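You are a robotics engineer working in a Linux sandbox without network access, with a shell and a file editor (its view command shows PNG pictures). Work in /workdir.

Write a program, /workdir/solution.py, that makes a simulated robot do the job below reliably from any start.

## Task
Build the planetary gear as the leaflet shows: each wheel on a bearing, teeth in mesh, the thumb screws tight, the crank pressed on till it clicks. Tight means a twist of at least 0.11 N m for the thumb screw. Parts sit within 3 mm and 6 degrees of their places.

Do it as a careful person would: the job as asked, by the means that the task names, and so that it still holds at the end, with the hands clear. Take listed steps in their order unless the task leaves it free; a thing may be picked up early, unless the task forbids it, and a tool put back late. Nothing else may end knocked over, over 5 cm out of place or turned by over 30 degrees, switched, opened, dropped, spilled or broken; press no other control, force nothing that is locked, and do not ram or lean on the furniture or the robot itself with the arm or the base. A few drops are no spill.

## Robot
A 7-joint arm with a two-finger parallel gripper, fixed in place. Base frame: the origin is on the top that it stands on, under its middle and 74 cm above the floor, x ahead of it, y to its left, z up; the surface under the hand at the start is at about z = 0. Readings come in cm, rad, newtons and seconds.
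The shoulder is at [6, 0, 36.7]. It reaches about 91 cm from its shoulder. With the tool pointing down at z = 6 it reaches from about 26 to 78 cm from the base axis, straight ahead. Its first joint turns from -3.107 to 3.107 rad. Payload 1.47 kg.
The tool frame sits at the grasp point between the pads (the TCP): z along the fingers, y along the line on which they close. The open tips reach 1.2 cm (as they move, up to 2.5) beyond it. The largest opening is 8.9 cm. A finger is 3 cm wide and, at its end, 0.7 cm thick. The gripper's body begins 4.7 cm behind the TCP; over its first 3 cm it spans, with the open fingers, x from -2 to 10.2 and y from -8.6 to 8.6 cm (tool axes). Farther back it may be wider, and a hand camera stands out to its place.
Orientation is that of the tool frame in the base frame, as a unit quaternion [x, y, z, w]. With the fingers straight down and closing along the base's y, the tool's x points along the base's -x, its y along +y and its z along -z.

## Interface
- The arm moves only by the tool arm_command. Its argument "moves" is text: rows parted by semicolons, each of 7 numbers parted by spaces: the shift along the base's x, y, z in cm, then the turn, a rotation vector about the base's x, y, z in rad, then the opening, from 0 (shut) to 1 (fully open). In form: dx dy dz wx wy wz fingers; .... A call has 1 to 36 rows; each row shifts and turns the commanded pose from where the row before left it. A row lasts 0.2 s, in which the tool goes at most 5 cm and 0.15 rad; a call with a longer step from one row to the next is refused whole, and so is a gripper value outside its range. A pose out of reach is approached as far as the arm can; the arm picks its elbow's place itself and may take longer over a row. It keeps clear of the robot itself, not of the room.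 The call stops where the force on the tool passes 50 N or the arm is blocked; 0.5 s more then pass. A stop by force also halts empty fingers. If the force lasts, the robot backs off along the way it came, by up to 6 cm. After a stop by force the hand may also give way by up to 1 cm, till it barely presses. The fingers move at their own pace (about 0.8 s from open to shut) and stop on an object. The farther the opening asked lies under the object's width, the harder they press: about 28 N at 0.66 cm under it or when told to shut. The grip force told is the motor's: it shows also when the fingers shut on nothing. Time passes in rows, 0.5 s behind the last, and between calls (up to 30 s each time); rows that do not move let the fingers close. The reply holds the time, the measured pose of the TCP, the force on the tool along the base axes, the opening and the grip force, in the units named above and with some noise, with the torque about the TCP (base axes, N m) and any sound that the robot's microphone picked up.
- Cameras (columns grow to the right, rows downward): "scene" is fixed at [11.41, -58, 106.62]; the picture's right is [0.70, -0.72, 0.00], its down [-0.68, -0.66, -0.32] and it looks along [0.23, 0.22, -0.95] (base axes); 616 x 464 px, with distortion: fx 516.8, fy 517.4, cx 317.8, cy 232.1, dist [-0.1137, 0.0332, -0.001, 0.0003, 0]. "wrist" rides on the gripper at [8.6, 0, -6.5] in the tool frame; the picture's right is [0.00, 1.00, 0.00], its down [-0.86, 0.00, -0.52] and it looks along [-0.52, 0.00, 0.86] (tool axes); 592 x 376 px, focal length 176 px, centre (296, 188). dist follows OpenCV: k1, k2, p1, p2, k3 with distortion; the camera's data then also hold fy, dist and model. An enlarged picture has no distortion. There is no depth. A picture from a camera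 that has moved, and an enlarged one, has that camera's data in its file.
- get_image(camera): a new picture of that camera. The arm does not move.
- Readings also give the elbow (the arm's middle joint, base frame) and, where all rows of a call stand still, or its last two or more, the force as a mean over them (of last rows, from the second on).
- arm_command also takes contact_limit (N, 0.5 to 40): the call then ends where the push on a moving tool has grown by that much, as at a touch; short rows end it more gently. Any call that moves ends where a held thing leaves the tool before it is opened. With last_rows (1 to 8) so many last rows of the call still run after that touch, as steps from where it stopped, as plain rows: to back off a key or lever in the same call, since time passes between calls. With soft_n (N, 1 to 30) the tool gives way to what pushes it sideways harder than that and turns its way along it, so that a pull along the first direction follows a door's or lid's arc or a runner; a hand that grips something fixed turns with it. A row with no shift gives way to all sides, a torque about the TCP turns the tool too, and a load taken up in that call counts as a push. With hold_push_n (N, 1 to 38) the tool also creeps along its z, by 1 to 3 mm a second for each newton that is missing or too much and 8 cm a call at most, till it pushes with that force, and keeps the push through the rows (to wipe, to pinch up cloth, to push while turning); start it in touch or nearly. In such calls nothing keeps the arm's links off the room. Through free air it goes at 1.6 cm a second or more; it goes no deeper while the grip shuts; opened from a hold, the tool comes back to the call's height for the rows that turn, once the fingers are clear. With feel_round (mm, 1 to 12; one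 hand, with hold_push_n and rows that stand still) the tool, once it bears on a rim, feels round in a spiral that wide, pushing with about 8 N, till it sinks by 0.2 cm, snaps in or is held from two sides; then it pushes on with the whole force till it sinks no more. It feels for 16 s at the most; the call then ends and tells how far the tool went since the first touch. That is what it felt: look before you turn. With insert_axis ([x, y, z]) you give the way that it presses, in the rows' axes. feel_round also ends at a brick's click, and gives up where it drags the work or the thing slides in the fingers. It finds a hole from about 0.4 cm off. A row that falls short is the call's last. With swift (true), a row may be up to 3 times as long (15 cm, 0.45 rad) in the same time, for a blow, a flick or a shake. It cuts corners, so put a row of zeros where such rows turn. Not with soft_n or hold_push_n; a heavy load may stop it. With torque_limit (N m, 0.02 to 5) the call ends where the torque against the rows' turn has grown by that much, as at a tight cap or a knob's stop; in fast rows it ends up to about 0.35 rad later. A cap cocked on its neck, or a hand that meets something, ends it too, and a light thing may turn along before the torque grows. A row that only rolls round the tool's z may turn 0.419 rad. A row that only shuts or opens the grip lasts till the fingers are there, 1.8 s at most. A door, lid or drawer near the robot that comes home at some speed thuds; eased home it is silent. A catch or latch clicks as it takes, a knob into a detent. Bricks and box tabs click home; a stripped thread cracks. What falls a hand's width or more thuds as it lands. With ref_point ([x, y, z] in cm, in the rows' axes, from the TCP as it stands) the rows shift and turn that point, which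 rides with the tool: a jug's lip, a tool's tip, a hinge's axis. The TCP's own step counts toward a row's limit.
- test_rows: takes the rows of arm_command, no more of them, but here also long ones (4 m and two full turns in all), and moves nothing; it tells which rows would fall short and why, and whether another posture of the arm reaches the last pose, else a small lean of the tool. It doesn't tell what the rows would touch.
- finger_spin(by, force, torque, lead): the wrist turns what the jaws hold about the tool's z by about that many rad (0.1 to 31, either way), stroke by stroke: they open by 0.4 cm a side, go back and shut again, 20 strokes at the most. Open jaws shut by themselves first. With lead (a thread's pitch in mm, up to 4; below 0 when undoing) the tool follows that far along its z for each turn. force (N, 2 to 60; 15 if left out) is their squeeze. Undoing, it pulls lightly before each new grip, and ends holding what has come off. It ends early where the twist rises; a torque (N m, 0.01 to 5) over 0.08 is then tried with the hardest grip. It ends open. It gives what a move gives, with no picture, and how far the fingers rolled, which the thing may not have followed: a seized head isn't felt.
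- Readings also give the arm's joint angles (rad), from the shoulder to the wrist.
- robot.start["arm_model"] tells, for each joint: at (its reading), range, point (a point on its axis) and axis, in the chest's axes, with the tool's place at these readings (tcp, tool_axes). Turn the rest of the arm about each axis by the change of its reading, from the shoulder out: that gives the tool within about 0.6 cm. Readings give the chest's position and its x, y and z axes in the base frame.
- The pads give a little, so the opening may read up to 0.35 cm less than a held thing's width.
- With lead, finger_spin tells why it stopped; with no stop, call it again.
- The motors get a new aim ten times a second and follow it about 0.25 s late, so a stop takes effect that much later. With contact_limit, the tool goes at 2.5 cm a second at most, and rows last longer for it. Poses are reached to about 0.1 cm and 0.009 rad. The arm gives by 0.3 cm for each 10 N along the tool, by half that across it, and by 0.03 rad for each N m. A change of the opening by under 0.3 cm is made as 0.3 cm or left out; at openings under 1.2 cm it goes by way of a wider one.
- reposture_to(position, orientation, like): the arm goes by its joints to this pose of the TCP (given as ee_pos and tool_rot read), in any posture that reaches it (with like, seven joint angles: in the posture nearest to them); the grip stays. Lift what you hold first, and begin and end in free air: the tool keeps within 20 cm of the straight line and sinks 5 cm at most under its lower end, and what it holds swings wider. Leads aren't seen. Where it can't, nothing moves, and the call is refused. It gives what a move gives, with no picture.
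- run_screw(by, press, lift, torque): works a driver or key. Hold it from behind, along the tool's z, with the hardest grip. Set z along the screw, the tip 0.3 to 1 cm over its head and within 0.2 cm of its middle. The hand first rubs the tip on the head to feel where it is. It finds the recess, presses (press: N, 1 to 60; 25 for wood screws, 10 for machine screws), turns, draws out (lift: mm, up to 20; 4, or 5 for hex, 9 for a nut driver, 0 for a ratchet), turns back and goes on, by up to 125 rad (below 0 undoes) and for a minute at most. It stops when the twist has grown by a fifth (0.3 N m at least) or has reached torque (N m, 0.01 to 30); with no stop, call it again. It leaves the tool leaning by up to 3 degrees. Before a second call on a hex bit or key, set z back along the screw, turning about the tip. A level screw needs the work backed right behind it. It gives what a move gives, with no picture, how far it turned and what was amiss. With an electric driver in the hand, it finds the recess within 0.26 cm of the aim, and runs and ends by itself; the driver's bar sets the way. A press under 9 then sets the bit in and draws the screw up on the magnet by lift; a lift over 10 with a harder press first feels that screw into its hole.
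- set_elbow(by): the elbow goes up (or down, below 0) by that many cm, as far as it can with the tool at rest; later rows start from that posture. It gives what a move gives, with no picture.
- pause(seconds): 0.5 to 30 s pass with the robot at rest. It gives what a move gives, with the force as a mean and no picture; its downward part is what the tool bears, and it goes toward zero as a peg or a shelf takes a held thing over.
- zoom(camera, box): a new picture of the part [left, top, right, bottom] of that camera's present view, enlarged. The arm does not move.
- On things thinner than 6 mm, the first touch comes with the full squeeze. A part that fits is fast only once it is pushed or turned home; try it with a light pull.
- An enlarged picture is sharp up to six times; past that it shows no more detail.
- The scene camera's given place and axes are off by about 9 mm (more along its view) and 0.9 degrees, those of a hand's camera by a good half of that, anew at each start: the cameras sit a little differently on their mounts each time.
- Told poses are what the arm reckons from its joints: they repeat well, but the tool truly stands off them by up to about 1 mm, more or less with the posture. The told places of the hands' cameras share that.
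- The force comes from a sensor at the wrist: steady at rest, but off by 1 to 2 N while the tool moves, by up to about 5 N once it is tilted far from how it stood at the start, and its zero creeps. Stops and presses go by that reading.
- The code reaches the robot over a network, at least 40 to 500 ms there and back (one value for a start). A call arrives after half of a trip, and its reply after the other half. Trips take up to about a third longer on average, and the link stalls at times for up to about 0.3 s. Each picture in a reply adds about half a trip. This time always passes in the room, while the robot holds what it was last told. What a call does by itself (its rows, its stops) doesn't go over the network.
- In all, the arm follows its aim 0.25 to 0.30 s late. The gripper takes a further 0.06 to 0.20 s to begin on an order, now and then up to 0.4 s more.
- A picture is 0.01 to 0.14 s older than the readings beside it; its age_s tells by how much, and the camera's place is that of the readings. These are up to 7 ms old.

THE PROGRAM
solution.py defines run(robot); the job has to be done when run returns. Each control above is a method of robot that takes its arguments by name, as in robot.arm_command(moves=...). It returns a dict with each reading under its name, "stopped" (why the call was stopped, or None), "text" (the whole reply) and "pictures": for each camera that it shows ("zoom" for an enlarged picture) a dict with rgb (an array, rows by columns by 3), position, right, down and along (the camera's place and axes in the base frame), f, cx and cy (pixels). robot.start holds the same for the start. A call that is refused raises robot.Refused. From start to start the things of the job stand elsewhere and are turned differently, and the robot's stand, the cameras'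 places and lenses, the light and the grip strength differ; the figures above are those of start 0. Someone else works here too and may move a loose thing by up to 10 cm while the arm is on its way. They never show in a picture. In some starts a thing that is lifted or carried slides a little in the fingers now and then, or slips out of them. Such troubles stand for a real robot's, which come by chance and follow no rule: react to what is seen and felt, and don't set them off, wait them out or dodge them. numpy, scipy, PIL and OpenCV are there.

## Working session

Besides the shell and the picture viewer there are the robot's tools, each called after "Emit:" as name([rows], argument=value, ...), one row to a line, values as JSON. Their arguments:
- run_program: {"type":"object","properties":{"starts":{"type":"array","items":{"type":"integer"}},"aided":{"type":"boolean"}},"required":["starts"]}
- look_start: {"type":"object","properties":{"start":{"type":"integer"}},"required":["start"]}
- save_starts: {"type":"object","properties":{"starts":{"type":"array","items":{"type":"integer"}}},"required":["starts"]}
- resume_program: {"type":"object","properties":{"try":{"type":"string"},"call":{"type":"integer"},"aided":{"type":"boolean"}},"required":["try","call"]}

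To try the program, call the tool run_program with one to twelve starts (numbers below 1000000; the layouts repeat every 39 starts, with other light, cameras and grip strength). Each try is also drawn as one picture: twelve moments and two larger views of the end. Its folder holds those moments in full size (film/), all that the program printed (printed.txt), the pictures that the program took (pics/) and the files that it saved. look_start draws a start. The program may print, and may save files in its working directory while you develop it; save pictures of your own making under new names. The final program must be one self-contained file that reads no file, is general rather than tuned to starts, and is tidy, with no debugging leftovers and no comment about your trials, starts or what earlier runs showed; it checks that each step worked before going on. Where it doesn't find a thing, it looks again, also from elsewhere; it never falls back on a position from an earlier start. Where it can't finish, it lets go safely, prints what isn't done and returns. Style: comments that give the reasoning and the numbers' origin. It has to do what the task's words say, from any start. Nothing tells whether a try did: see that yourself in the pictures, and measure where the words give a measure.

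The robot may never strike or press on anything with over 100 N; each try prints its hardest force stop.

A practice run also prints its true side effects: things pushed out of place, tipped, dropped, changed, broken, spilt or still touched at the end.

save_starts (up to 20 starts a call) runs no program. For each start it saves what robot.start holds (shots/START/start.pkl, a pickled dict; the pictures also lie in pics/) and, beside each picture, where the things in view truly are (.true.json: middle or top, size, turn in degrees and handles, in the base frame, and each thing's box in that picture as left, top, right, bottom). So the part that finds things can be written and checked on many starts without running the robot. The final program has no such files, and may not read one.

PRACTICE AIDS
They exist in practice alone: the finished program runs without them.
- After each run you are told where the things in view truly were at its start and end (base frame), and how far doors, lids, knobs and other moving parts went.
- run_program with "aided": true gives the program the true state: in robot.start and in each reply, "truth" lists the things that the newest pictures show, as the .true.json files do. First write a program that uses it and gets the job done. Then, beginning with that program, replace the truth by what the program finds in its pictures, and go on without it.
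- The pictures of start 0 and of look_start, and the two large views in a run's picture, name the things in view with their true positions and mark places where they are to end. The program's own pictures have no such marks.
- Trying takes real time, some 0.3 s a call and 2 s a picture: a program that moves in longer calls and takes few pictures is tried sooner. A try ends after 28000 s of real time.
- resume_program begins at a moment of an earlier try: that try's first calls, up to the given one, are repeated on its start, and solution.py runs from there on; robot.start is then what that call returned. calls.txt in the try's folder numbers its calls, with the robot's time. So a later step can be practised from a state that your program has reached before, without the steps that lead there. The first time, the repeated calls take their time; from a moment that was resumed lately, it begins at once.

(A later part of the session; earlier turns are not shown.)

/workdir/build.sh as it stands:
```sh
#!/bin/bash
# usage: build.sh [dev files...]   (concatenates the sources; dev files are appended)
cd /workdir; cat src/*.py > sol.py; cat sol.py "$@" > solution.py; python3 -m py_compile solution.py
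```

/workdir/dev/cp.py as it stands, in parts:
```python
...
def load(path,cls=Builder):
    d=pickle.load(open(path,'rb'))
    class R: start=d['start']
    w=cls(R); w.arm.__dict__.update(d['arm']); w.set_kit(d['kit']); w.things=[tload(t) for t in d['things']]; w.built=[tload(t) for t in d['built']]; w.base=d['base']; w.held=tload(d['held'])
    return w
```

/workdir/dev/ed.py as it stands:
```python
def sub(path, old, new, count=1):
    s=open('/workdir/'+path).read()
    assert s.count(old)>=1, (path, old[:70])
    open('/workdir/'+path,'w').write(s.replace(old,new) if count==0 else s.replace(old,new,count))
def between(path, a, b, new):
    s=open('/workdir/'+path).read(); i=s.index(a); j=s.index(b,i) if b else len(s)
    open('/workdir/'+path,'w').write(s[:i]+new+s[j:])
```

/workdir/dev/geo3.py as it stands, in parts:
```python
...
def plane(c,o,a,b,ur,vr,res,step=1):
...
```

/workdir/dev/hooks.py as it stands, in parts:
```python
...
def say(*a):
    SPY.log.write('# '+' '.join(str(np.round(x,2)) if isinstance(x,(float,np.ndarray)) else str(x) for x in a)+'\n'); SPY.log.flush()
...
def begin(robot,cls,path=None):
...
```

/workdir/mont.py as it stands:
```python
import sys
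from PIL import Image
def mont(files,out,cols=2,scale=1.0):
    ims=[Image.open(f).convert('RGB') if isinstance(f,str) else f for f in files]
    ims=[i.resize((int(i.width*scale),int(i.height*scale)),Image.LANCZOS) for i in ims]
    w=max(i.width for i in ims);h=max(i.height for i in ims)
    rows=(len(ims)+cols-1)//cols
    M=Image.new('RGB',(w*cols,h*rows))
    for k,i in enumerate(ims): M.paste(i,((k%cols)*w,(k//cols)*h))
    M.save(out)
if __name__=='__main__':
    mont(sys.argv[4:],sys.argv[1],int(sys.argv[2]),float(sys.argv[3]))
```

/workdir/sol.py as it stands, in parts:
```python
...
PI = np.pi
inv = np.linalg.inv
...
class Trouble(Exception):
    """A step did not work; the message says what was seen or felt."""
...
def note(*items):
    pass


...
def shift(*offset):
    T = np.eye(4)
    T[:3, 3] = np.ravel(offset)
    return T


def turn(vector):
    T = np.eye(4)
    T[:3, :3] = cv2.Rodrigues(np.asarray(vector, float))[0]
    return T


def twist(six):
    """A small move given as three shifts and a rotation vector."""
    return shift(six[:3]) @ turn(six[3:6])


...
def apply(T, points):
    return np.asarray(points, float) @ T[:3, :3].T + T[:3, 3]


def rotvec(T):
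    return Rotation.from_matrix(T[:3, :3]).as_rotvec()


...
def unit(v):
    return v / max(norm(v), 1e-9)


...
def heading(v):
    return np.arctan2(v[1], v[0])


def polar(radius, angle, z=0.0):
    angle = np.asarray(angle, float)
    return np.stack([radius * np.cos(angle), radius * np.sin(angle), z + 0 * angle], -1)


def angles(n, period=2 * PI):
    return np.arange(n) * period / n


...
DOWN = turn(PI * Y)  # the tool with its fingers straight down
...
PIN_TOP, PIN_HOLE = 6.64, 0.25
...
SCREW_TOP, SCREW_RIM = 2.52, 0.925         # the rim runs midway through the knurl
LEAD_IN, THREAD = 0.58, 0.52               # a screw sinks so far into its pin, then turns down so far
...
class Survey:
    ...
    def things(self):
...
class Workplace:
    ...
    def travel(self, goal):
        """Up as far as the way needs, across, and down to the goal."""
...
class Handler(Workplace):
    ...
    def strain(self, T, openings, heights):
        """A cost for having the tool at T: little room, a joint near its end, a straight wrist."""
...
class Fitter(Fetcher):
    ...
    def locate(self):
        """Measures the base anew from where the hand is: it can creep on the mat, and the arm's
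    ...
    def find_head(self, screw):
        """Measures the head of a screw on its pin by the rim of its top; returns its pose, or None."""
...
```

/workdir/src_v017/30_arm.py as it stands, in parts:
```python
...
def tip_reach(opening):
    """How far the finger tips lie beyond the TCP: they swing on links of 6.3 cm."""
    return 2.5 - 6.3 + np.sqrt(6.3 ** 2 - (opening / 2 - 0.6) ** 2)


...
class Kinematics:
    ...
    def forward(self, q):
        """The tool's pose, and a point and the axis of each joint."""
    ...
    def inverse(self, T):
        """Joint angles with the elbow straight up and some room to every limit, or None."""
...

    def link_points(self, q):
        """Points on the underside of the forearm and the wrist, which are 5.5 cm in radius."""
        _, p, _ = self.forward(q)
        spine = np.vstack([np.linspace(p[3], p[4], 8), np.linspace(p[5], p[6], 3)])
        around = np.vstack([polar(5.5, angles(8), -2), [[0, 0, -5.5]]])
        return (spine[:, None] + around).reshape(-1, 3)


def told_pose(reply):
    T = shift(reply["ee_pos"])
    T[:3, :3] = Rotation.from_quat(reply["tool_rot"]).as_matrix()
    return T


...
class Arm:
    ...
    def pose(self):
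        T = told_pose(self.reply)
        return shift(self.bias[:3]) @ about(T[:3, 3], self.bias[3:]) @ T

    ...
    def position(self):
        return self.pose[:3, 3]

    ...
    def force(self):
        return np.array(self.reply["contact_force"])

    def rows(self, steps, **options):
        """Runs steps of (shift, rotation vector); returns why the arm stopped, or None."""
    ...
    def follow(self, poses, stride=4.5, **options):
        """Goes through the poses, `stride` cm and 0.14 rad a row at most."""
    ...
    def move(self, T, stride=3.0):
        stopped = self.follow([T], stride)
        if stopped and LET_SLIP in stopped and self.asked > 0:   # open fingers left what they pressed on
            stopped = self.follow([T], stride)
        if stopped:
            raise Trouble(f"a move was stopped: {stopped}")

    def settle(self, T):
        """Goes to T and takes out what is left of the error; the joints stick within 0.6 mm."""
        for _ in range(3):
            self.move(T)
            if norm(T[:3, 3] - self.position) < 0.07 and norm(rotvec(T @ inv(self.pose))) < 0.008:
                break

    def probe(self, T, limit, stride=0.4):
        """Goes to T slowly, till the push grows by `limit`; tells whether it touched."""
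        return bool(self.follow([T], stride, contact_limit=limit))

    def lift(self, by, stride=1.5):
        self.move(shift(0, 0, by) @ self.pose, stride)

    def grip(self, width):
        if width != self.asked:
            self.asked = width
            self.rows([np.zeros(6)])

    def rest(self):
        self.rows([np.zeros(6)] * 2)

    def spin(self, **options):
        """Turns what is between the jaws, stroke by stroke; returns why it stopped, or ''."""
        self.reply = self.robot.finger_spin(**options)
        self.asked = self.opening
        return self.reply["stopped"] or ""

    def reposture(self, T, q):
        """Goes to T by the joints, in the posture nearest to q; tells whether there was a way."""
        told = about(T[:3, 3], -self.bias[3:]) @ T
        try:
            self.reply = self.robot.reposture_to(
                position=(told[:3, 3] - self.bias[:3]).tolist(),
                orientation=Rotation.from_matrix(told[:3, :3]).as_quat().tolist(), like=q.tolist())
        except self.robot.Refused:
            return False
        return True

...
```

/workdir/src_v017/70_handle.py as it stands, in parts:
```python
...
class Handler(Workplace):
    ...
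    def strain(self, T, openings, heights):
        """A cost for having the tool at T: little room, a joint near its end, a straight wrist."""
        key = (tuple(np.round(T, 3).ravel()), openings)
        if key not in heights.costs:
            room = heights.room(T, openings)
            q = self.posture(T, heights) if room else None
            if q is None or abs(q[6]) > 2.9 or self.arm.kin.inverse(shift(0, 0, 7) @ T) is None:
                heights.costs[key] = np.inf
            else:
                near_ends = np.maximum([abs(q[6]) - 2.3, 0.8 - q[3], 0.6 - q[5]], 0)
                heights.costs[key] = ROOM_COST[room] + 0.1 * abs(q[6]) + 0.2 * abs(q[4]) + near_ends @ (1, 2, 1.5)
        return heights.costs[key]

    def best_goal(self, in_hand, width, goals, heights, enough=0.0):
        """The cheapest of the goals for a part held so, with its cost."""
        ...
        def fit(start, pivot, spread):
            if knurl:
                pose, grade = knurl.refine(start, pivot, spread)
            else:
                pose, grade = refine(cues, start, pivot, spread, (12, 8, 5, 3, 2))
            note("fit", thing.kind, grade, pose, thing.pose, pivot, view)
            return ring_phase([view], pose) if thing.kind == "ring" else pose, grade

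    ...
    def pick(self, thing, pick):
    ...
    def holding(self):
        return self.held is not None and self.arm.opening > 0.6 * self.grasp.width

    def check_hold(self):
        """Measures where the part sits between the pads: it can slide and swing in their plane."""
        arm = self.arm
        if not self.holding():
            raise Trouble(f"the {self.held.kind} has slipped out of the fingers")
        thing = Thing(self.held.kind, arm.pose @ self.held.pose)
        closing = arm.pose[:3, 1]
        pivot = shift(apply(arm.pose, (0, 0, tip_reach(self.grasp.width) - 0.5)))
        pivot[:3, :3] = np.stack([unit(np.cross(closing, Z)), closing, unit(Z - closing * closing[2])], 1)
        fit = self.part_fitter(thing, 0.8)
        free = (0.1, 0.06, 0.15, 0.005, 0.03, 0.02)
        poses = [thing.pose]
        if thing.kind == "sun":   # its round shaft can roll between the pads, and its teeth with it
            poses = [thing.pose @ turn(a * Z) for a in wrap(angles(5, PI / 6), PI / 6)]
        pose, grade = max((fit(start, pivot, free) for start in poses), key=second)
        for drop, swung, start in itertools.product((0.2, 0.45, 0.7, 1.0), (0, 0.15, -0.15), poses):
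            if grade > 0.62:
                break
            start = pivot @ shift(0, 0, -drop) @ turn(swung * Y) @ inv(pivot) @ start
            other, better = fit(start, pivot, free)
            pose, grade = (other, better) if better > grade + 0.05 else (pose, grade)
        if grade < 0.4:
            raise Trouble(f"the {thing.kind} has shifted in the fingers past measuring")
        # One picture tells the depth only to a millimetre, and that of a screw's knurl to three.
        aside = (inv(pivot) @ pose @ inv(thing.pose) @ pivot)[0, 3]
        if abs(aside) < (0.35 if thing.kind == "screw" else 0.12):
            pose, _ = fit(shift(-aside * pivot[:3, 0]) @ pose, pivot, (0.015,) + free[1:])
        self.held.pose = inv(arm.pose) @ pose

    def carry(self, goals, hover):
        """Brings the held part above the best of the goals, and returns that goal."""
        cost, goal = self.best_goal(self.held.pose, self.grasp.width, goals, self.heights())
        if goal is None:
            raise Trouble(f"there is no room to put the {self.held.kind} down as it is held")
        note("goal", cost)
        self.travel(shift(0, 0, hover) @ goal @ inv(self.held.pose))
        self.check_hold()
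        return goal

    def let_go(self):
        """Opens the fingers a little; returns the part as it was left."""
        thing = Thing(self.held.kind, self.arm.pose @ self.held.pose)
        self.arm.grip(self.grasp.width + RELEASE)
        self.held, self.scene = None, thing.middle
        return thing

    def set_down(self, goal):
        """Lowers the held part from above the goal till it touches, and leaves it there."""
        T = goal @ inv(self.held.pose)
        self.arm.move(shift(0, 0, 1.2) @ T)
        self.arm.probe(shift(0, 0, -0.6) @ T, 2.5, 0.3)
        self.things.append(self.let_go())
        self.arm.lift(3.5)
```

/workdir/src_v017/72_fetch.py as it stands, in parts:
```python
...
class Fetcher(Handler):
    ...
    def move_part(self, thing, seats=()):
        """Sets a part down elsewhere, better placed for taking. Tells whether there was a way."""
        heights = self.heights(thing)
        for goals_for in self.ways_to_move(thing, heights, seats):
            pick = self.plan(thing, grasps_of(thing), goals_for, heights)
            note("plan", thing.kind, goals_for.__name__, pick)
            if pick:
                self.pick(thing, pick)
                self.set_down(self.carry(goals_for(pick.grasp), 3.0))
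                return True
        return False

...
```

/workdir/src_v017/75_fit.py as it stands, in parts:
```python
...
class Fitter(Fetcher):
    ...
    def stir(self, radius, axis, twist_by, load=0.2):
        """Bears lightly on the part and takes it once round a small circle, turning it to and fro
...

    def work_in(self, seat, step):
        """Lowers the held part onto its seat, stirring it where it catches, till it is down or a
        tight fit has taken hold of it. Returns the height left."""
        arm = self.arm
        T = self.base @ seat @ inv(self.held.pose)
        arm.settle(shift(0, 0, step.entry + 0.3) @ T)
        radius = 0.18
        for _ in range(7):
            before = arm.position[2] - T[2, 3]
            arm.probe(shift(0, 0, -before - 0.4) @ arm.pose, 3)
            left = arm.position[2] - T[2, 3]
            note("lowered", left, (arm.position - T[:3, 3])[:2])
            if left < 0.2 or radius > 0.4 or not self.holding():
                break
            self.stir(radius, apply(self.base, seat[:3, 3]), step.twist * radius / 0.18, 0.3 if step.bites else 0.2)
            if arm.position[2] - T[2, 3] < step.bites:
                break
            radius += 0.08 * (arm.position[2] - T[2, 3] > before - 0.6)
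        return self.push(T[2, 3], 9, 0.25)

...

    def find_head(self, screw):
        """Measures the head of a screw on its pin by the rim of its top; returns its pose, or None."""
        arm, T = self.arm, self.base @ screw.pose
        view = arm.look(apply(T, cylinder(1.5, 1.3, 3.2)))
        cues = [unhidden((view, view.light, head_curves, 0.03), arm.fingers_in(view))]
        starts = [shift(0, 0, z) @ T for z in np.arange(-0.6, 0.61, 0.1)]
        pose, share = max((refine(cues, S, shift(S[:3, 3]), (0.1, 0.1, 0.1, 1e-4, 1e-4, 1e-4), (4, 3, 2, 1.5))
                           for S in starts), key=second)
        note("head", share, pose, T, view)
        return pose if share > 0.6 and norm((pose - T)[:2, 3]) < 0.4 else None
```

```bash
cd /workdir; n=$(grep -n "CHECKPOINT 14" runs/017_start17/log.txt | cut -d: -f1); sed -n $((n-52)),$((n-42))p runs/017_start17/log.txt | cut -c1-150
python3 - <<'E'
import sys; sys.path.insert(0,'dev')
from ed import *
between('src/30_arm.py','    def spin(self, **options):','    def reposture(', '''    def roll(self, angle, stride, **options):
        """Turns the upright hand clockwise as seen from above, `stride` rad a row at most."""
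        count = int(abs(angle) / stride) + 1
        return self.rows([np.r_[0, 0, 0, -angle / count * Z]] * count, **options)

''')
E
cat > dev/e10.py <<'E'
def run(robot):
    w=begin(robot,Builder,'/workdir/runs/017_start17/cp_14.pkl'); arm=w.arm
    w.base=pickle.load(open('/workdir/runs/017_start17/cp_13.pkl','rb'))['base']
    arm.asked=2.5
    screw=w.built[-1]; screw.pose[2,3]=PIN_TOP-LEAD_IN
    heights,head=w.heights(screw),w.base@screw.pose
    outward=heading((head-w.base)[:3,3])
    def tool(roll): return shift(apply(head,(0,0,SCREW_TOP-1.1+tip_reach(1.9))))@turn((outward+roll)*Z)@DOWN
    cs=[[w.strain(tool(a+s),(2.6,),heights) for s in(.7,0,-.7)] for a in(0,PI)]; say(cs)
    roll=min((0,PI),key=lambda a:sum(w.strain(tool(a+s),(2.6,),heights) for s in(.7,-.7)))+.7
    arm.grip(2.6); w.travel(shift(0,0,4)@tool(roll)); w.locate(); head=w.find_head(screw)
    arm.settle(shift(0,0,1.5)@tool(roll)); say('touched',arm.probe(tool(roll),4))
    turned=0
    def stroke(a,stride,**k):
        nonlocal turned
        b=arm.pose; st=arm.roll(a,stride,**k); r=-rotvec(arm.pose@inv(b))[2]; turned+=r; say('turned',turned,st); return st,r
    while turned<33:
        arm.grip(0); stroke(1.4,.36,torque_limit=.16); arm.grip(2.45); arm.roll(-1.4,.36)
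    stop=False
    while not stop and turned<42:
        arm.grip(0); stop,r=stroke(1.4,.05,torque_limit=.16); arm.rest()
        arm.grip(2.45); arm.roll(-r,.36)
    w.find_head(screw)
    arm.roll(.3,.36); arm.rest(); arm.grip(0); arm.rest()
    for i in range(14): stroke(.05,.051); 
    arm.grip(2.45); arm.lift(4); w.locate(); w.find_head(screw)
E
./build.sh dev/hooks.py dev/e10.py
```

```text
724 arm_com 5  t976.3 [37.11 -32.22 9.46] F[-0.5 0.3 0.5] T[0.02 -0.12 0.03] o1.8 g27.7 q[-0.6 0.7 0.1 1.8 -0.7 1.3 -0.4]  
# tap [0. 0.] [-0.07  0.04 -0.28] 0.59 [ 0.1  0.  -0.3]
725 arm_com 1  t977.1 [37.13 -32.25 9.16] F[-0.8 0.8 1.4] T[0.01 -0.11 0.04] o1.8 g28.0 q[-0.6 0.7 0.1 1.8 -0.7 1.3 -0.4]  
726 arm_com 1  t978.1 [37.13 -32.25 9.15] F[-0.4 0.4 1.0] T[0.0 -0.13 0.05] o2.53 g0.0 q[-0.6 0.7 0.1 1.8 -0.7 1.3 -0.4]  
727 arm_com 4  t979.6 [37.16 -32.17 14.96] F[-0.4 0.2 0.8] T[0.03 -0.11 0.03] o2.53 g0.0 q[-0.6 0.6 0.1 1.8 -0.6 1.4 -0.5]  
728 arm_com 1  t980.4 [37.18 -32.21 14.95] F[-0.4 0.2 0.9] T[0.04 -0.12 0.03] o2.53 g0.0 q[-0.6 0.6 0.1 1.8 -0.6 1.4 -0.5]  
729 arm_com 8  t982.6 [35.06 -32.99 14.4] F[-0.2 0.4 0.3] T[-0.05 0.01 -0.02] o2.53 g0.1 q[-1.1 0.2 0.3 2.4 -0.1 0.6 -1.3]  
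730 zoom
# locate 730 [-0.05  0.04 -0.05] -0.0 0.88
731 zoom
# head 731 0.69 [0.03 0.03 6.14]
```

Emit:
resume_program(try="017_start17", call=728)

```text
start 17: the program crashed; ended at 990 s after 5 calls; force stops 0; side effects: none; picture: runs/018_start17/film.png
truly, at the start (base frame, cm): skate bearing middle [2.7, -27.0, 1.8], turned -45.0 degrees; skate bearing middle [6.6, -30.9, 1.8], turned -45.0 degrees; skate bearing middle [10.5, -34.8, 1.8], turned -45.0 degrees; skate bearing middle [14.3, -38.7, 1.8], turned -45.0 degrees; planet gear middle [18.0, -31.1, 1.5], turned 26.0 degrees; brass spacer middle [16.1, -49.3, 0.6], turned -46.0 degrees; planet gear middle [39.1, -22.4, 1.2], turned 113.0 degrees; brass spacer middle [42.7, -42.6, 1.9], turned 105.0 degrees; planet gear middle [47.1, -31.1, 1.4], turned 150.0 degrees; brass spacer middle [51.3, -58.4, 1.9], turned 102.0 degrees; sun gear middle [18.1, -42.7, 4.1], turned -161.0 degrees; ring gear middle [21.8, -19.2, 1.6], turned -45.0 degrees; carrier bridge middle [53.3, -38.1, 1.2], turned 144.0 degrees; thumb screw middle [46.6, -52.5, 1.7], turned 146.0 degrees; thumb screw middle [33.4, -50.9, 1.7], turned 107.0 degrees; thumb screw middle [54.3, -53.3, 1.7], turned 40.0 degrees
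truly, at the end (base frame, cm): planet gear middle [29.2, -34.8, 3.7], turned 165.0 degrees; planet gear middle [33.6, -39.1, 3.7], turned -48.0 degrees; brass spacer middle [35.1, -33.0, 4.8], turned 150.0 degrees; planet gear middle [35.1, -33.0, 3.7], turned -103.0 degrees; sun gear middle [32.6, -35.7, 6.3], turned -117.0 degrees; ring gear middle [32.5, -35.6, 3.8], turned -99.0 degrees; carrier bridge middle [32.9, -36.5, 6.3], turned -164.0 degrees; thumb screw middle [46.6, -52.4, 1.7], turned 146.0 degrees; thumb screw middle [34.2, -34.0, 7.6], turned -43.0 degrees; thumb screw middle [54.2, -53.3, 1.7], turned 40.0 degrees; hand crank middle [24.0, -51.0, 1.9], turned -174.0 degrees; gear base middle [32.7, -35.6, 3.7], turned -44.0 degrees; gear kit board middle [30.2, -38.3, 1.0], turned -45.0 degrees; box leaflet middle [36.9, -0.3, 13.3], turned -45.0 degrees; gear leaflet middle [74.2, -31.1, 13.3], turned -40.0 degrees; yellow clevis middle [65.6, -56.0, 1.0], turned 6.0 degrees
Traceback (most recent call last):
  File "solution.py", line 2326, in run
    arm.settle(shift(0,0,1.5)@tool(roll)); say('touched',arm.probe(tool(roll),4))
                              ~~~~^^^^^^
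  File "solution.py", line 2322, in tool
    def tool(roll): return shift(apply(head,(0,0,SCREW_TOP-1.1+tip_reach(1.9))))@turn((outward+roll)*Z)@DOWN
                                 ~~~~~^^^^^^^^^^^^^^^^^^^^^^^^^^^^^^^^^^^^^^^^^
  File "solution.py", line 60, in apply
    return np.asarray(points, float) @ T[:3, :3].T + T[:3, 3]
                                       ~^^^^^^^^
TypeError: 'NoneType' object is not subscriptable
```

```bash
cd /workdir; cat runs/018_start17/log.txt | cut -c1-200; python3 mont.py v/a.png 2 0.5 runs/018_start17/loc*.jpg runs/018_start17/head*.jpg
```

```text
762 arm_com 2  t984.1 [35.09 -32.86 14.86] F[0.2 0.5 0.4] T[-0.04 0.05 -0.01] o2.84 g0.0 q[-1.1 0.2 0.2 2.4 -0.1 0.6 -1.3]  
# [[np.float64(1.5313610523847774), np.float64(0.4019846180867445), np.float64(3.472338730741484)], [np.float64(1.7472458642744155), np.float64(0.4185781282001974), np.float64(3.348037670754362)]]
763 arm_com 1  t985.5 [35.09 -32.86 14.86] F[0.2 0.5 0.3] T[-0.05 0.04 -0.01] o2.53 g0.0 q[-1.1 0.2 0.2 2.4 -0.1 0.6 -1.3]  
764 arm_com 17  t989.5 [35.06 -32.87 13.91] F[0.1 0.5 0.4] T[-0.06 0.02 -0.01] o2.53 g0.0 q[-0.8 0.2 -0.0 2.4 0.0 0.5 0.8]  
765 zoom
# locate 765 [ 0.07 -0.05 -0.01] -0.01 0.81
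766 zoom
# head 766 0.42 [-0.04 -0.03  5.67]
```

View /workdir/v/a.png

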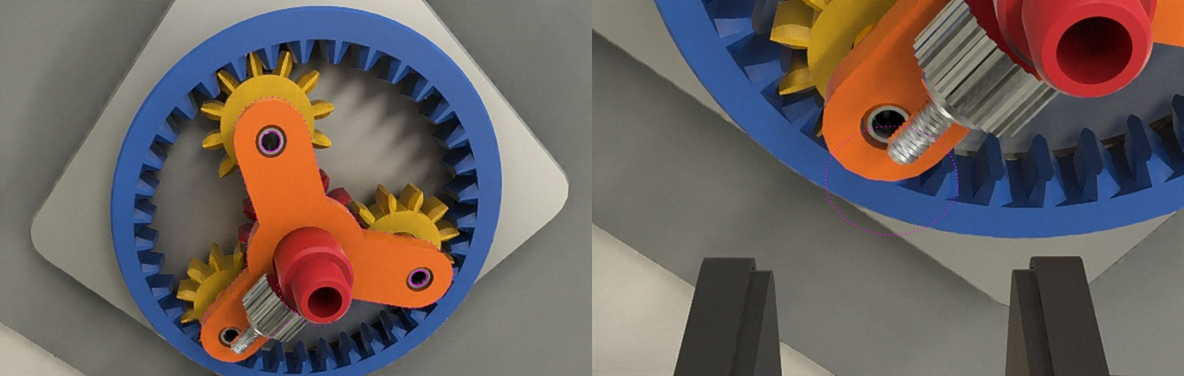

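```bash
cd /workdir; python3 - <<'E'
import sys; sys.path.insert(0,'dev')
from ed import *
# ---- arm: bigger link model
between('src/30_arm.py','    def link_points(self, q):','def told_pose', '''    def link_points(self, q):
        """Points under the forearm and the wrist; the wrist's motor stands out by 8 cm."""
        _, p, _ = self.forward(q)
        spine = np.vstack([np.linspace(p[3], p[4], 8), np.linspace(p[5], p[6], 4)])
        around = np.vstack([polar(8, angles(16), -3.5), polar(5.3, angles(12), -6.5), polar(2.6, angles(6), -8)])
        return (spine[:, None] + around).reshape(-1, 3)


''')
# ---- handle
sub('src/70_handle.py','''            if q is None or abs(q[6]) > 2.9 or self.arm.kin.inverse(shift(0, 0, 7) @ T) is None:
''','''            # A wrist bent backwards or far aside hangs low, and the arm twists on its way there.
            if (q is None or abs(q[6]) > 2.9 or q[5] < -0.1 or abs(q[4]) > 1.7
                    or self.arm.kin.inverse(shift(0, 0, 7) @ T) is None):
''')
between('src/70_handle.py','    def check_hold(self):','        arm = self.arm\n        if not self.holding','''    def check_hold(self):
        """Measures where the part sits between the pads: it can slide and swing in their plane.
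        Tells whether the picture showed that."""
''')
between('src/70_handle.py','        if grade < 0.4:\n            raise Trouble(f"the {thing.kind} has shifted','    def let_go(self):','''        if grade < 0.4:
            return False
        # One picture tells the depth only to a millimetre, that of a screw's knurl to three, and
        # glare makes short parts seem aslant. Changes as small as that are mostly the picture's.
        moved = inv(pivot) @ pose @ inv(thing.pose) @ pivot
        undo, spread = np.zeros(6), np.array(free)
        doubt, share = (0.35, 1.0) if thing.kind == "screw" else (0.15, 0.5)
        if abs(moved[0, 3]) < doubt:
            undo[0], spread[0] = -share * moved[0, 3], 0.015
        if thing.kind in ("bearing", "spacer") and abs(rotvec(moved)[1]) < 0.15:
            undo[4], spread[4] = -rotvec(moved)[1], 0.002
        pose, _ = fit(pivot @ twist(undo) @ inv(pivot) @ pose, pivot, spread)
        self.held.pose = inv(arm.pose) @ pose
        return True

    def carry(self, goals, hover, enough=0.0):
        """Brings the held part above the best of the goals, and returns that goal. The finger tips
        may seem a hair too deep for it, as the part's height in the hand is not known that well."""
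        heights = self.heights()
        for slack in (0, 0.4):
            raised = [shift(0, 0, slack) @ goal for goal in goals]
            cost, goal = self.best_goal(self.held.pose, self.grasp.width, raised, heights, enough)
            if goal is not None:
                note("goal", cost)
                goal = shift(0, 0, -slack) @ goal
                self.travel(shift(0, 0, hover) @ goal @ inv(self.held.pose))
                return goal
        raise Trouble(f"there is no room to put the {self.held.kind} down as it is held")

''')
between('src/70_handle.py','    def set_down(self, goal):',None,'''    def set_down(self, goals, enough=0.0):
        """Carries the held part to one of the goals, lowers it till it touches, and leaves it there."""
        goal = self.carry(goals, 3.0, enough)
        self.check_hold()
        T = goal @ inv(self.held.pose)
        self.arm.move(shift(0, 0, 1.2) @ T)
        self.arm.probe(shift(0, 0, -0.6) @ T, 2.5, 0.3)
        self.things.append(self.let_go())
        self.arm.lift(3.5)


''')
sub('src/72_fetch.py','self.set_down(self.carry(goals_for(pick.grasp), 3.0))','self.set_down(goals_for(pick.grasp))')
# ---- fit
between('src/75_fit.py','    def work_in(self, seat, step):','    def find_head(','''    def touch_at(self, over, reach, limit):
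        """Lifts the held part to the height of `over`, goes across to it, and comes down by `reach`
        at most, till it touches. Dragging the part there would swing it in the pads."""
        arm = self.arm
        arm.follow([shift(0, 0, over[2, 3] - arm.position[2]) @ arm.pose, over, over,
                    shift(0, 0, -reach) @ over], 0.3, contact_limit=limit)

    @staticmethod
    def poses_round(T, pitch, count):
        """T and poses beside it on a grid of triangles, the likeliest first: the pictures of a held
        part and of its seat are least sure along the camera's view."""
        along, across = unit(np.cross(T[:3, 1], Z)), T[:3, 1]
        grid = [(i + j / 2, 0.87 * j) for i in range(7, -8, -1) for j in range(-3, 4)]
        return [shift(pitch * (a * along + b * across)) @ T
                for a, b in sorted(grid, key=lambda spot: np.hypot(spot[0], 1.6 * spot[1]))[:count]]

    def work_in(self, T, step, axis):
        """Lowers the held part onto its seat, stirring it where it catches, till it is down or a
        tight fit has taken hold of it."""
        arm, radius = self.arm, 0.18
        for _ in range(7):
            before = arm.position[2] - T[2, 3]
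            arm.probe(shift(0, 0, -before - 0.4) @ arm.pose, 3)
            left = arm.position[2] - T[2, 3]
            note("lowered", left, (arm.position - T[:3, 3])[:2])
            if left < 0.2 or radius > 0.4 or not self.holding():
                break
            self.stir(radius, axis, step.twist * radius / 0.18, 0.3 if step.bites else 0.2)
            if arm.position[2] - T[2, 3] < step.bites:
                break
            radius += 0.08 * (arm.position[2] - T[2, 3] > before - 0.6)

    def find_mouth(self, T, step, axis):
        """For a part that is tight from the start. It goes in freely by only 1.5 mm, less than its
        height in the hand is known to. So it is first set down well beside its seat, and then
        stirred on spots round the seat, till it sinks lower than it stood there."""
        arm, over = self.arm, shift(0, 0, step.entry + 0.35) @ T
        self.touch_at(shift(0.45 * T[:3, 1]) @ over, 0.9, 3)
        top = arm.position[2]
        note("lowered", top - T[2, 3], (arm.position - T[:3, 3])[:2])
        for spot in self.poses_round(over, 0.2, 13):
            self.touch_at(spot, step.entry + 0.75, 3)
            note("lowered", arm.position[2] - T[2, 3], (arm.position - T[:3, 3])[:2])
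            self.stir(0.2, axis, 0, 0.3)
            if arm.position[2] < top - 0.1 or not self.holding():
                return
            top = max(arm.position[2], top - 0.03)   # with each stir it may creep up the pads
        raise Trouble(f"the {step.kind} did not find its seat")

    def tap_in(self, T):
        """Tries the held screw's tip on spots ever farther round the mouth of its hole, where the
        tool is at T, till it goes in."""
        arm = self.arm
        arm.rest()
        free = arm.force
        for spot in self.poses_round(shift(0, 0, 0.45) @ T, 0.1, 45):
            self.touch_at(spot, 0.45 + LEAD_IN + 0.4, 2.5)
            depth = T[2, 3] - arm.position[2]
            if not self.holding() or depth > LEAD_IN + 0.4:
                break
            # Once the thread has caught, a lift of 3 mm pulls on it with some 6 N.
            arm.rows([np.r_[0.15 * Z, 0, 0, 0]] * 2 + [np.zeros(6)] * 3)
            note("tap", (spot - T)[:2, 3], arm.position - T[:3, 3], depth, arm.force - free)
            if arm.force[2] < free[2] - 2.5 or depth > LEAD_IN - 0.15:
                return arm.rows([np.r_[-0.3 * Z, 0, 0, 0]])
        raise Trouble("the screw's tip did not find the thread")

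''')
E
grep -h "^# tap" runs/017_start*/log.txt | sed 's/\[[^]]*\]//g' | awk '{printf "%s ", $3}'; echo; n=$(grep -n "d*0.44" runs/017_start45/log.txt | grep tap | tail -1 | cut -d: -f1); sed -n $((n-8)),$((n+12))p runs/017_start45/log.txt | cut -c1-150
```

```text
0.22 0.25 0.17 0.24 0.26 0.14 0.24 0.29 0.16 0.23 0.84 0.53 0.04 0.06 0.6 0.55 0.16 0.14 0.14 0.73 0.61 0.02 0.59 0.21 0.07 0.64 0.61 0.05 0.04 0.6 0.59 -0.04 -0.03 -0.06 0.0 -0.04 -0.01 -0.03 -0.11 0.42 -0.02 -0.11 0.58 0.66 -0.03 -0.02 0.59 0.7 0.71 0.59 0.63 0.04 0.01 0.56 0.63 0.12 0.09 0.74 -0.01 0.6 0.62 -0.05 -0.14 -0.05 -0.05 -0.04 -0.03 -0.02 -0.13 0.14 -0.15 -0.15 -0.04 -0.03 -0.12 -0.13 -0.14 -0.14 -0.04 -0.02 -0.11 -0.13 -0.15 -0.13 -0.14 -0.02 -0.21 -0.22 -0.11 -0.23 -0.21 -0.22 -0.04 -0.1 -0.23 -0.1 -0.21 -0.21 0.44 0.57 0.19 0.61 0.05 0.07 0.65 0.57 0.13 -0.0 0.55 0.1 0.12 0.67 
902 arm_com 10 {'contact_limit': 2.5} t1533.7 [45.18 -7.61 9.88] F[0.1 -0.7 0.8] T[0.03 0.01 0.04] o1.85 g27.2 q[-0.4 0.5 -0.1 2.2 0.8 1.1 0.4] stoppe
903 arm_com 5  t1535.4 [45.16 -7.56 10.16] F[0.2 -0.6 0.0] T[0.05 0.0 0.04] o1.85 g27.4 q[-0.4 0.5 -0.1 2.2 0.8 1.1 0.4]  
# tap [-0.3   0.17] [-0.23 -0.28  0.49] -0.21 [-0.2 -0.1 -0.2]
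904 arm_com 9 {'contact_limit': 2.5} t1537.4 [45.63 -7.57 9.88] F[0.2 -0.8 0.7] T[0.05 0.02 0.04] o1.85 g27.7 q[-0.4 0.5 -0.1 2.2 0.8 1.0 0.4] stopped
905 arm_com 5  t1539.1 [45.62 -7.55 10.16] F[0.3 -0.4 0.1] T[0.03 0.02 0.05] o1.85 g27.9 q[-0.4 0.5 -0.1 2.2 0.8 1.1 0.4]  
# tap [-0.3  -0.17] [ 0.23 -0.27  0.49] -0.21 [-0.1  0.1 -0.1]
906 arm_com 10 {'contact_limit': 2.5} t1541.8 [45.19 -6.98 9.23] F[0.0 -0.1 1.0] T[0.1 0.04 0.05] o1.85 g26.9 q[-0.4 0.5 -0.1 2.2 0.8 1.0 0.4] stopped
907 arm_com 5  t1543.5 [45.21 -7.02 9.5] F[-2.2 -0.1 0.0] T[0.04 0.07 0.08] o1.85 g28.8 q[-0.4 0.5 -0.1 2.2 0.8 1.0 0.4]  
# tap [0.3  0.17] [-0.18  0.26 -0.17] 0.44 [-2.6  0.4 -0.2]
908 arm_com 1  t1544.5 [45.19 -6.99 9.3] F[-0.9 -0.1 0.2] T[0.04 0.04 0.05] o1.85 g27.9 q[-0.4 0.5 -0.1 2.2 0.8 1.0 0.4]  
909 arm_com 1  t1545.6 [45.2 -6.99 9.3] F[0.2 -0.5 0.3] T[0.05 0.01 0.04] o2.51 g0.0 q[-0.4 0.5 -0.1 2.2 0.8 1.0 0.4]  
910 arm_com 4  t1547.2 [45.23 -7.01 14.82] F[0.3 -0.6 0.3] T[0.06 0.01 0.04] o2.51 g0.1 q[-0.4 0.4 -0.1 2.2 0.7 1.1 0.5]  
911 arm_com 1  t1548.1 [45.23 -7.01 14.82] F[0.3 -0.5 0.1] T[0.07 0.02 0.04] o2.51 g0.1 q[-0.4 0.4 -0.1 2.2 0.7 1.1 0.5]  
912 arm_com 24  t1553.7 [45.22 -5.35 14.37] F[0.2 -0.5 0.2] T[0.08 0.02 0.02] o2.51 g0.1 q[-0.2 0.1 0.1 2.5 -0.0 0.5 -0.9]  
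913 zoom
# locate 913 [-0.13  0.15 -0.03] -0.01 0.85
914 zoom
# head 914 0.68 [-0.03  0.02  6.06]
915 arm_com 2  t1555.7 [45.09 -5.17 11.28] F[0.3 -0.5 0.3] T[0.08 0.04 0.01] o2.51 g0.2 q[-0.2 0.2 0.1 2.5 -0.1 0.4 -0.8]  
916 arm_com 1  t1556.6 [45.07 -5.25 11.41] F[0.2 -0.4 0.3] T[0.06 0.02 0.0] o2.51 g0.1 q[-0.2 0.2 0.1 2.5 -0.0 0.4 -0.9]  
917 arm_com 1  t1557.6 [45.03 -5.23 11.38] F[0.1 -0.4 0.1] T[0.06 0.02 0.01] o2.51 g0.0 q[-0.2 0.2 0.1 2.5 -0.0 0.4 -0.9]  
```

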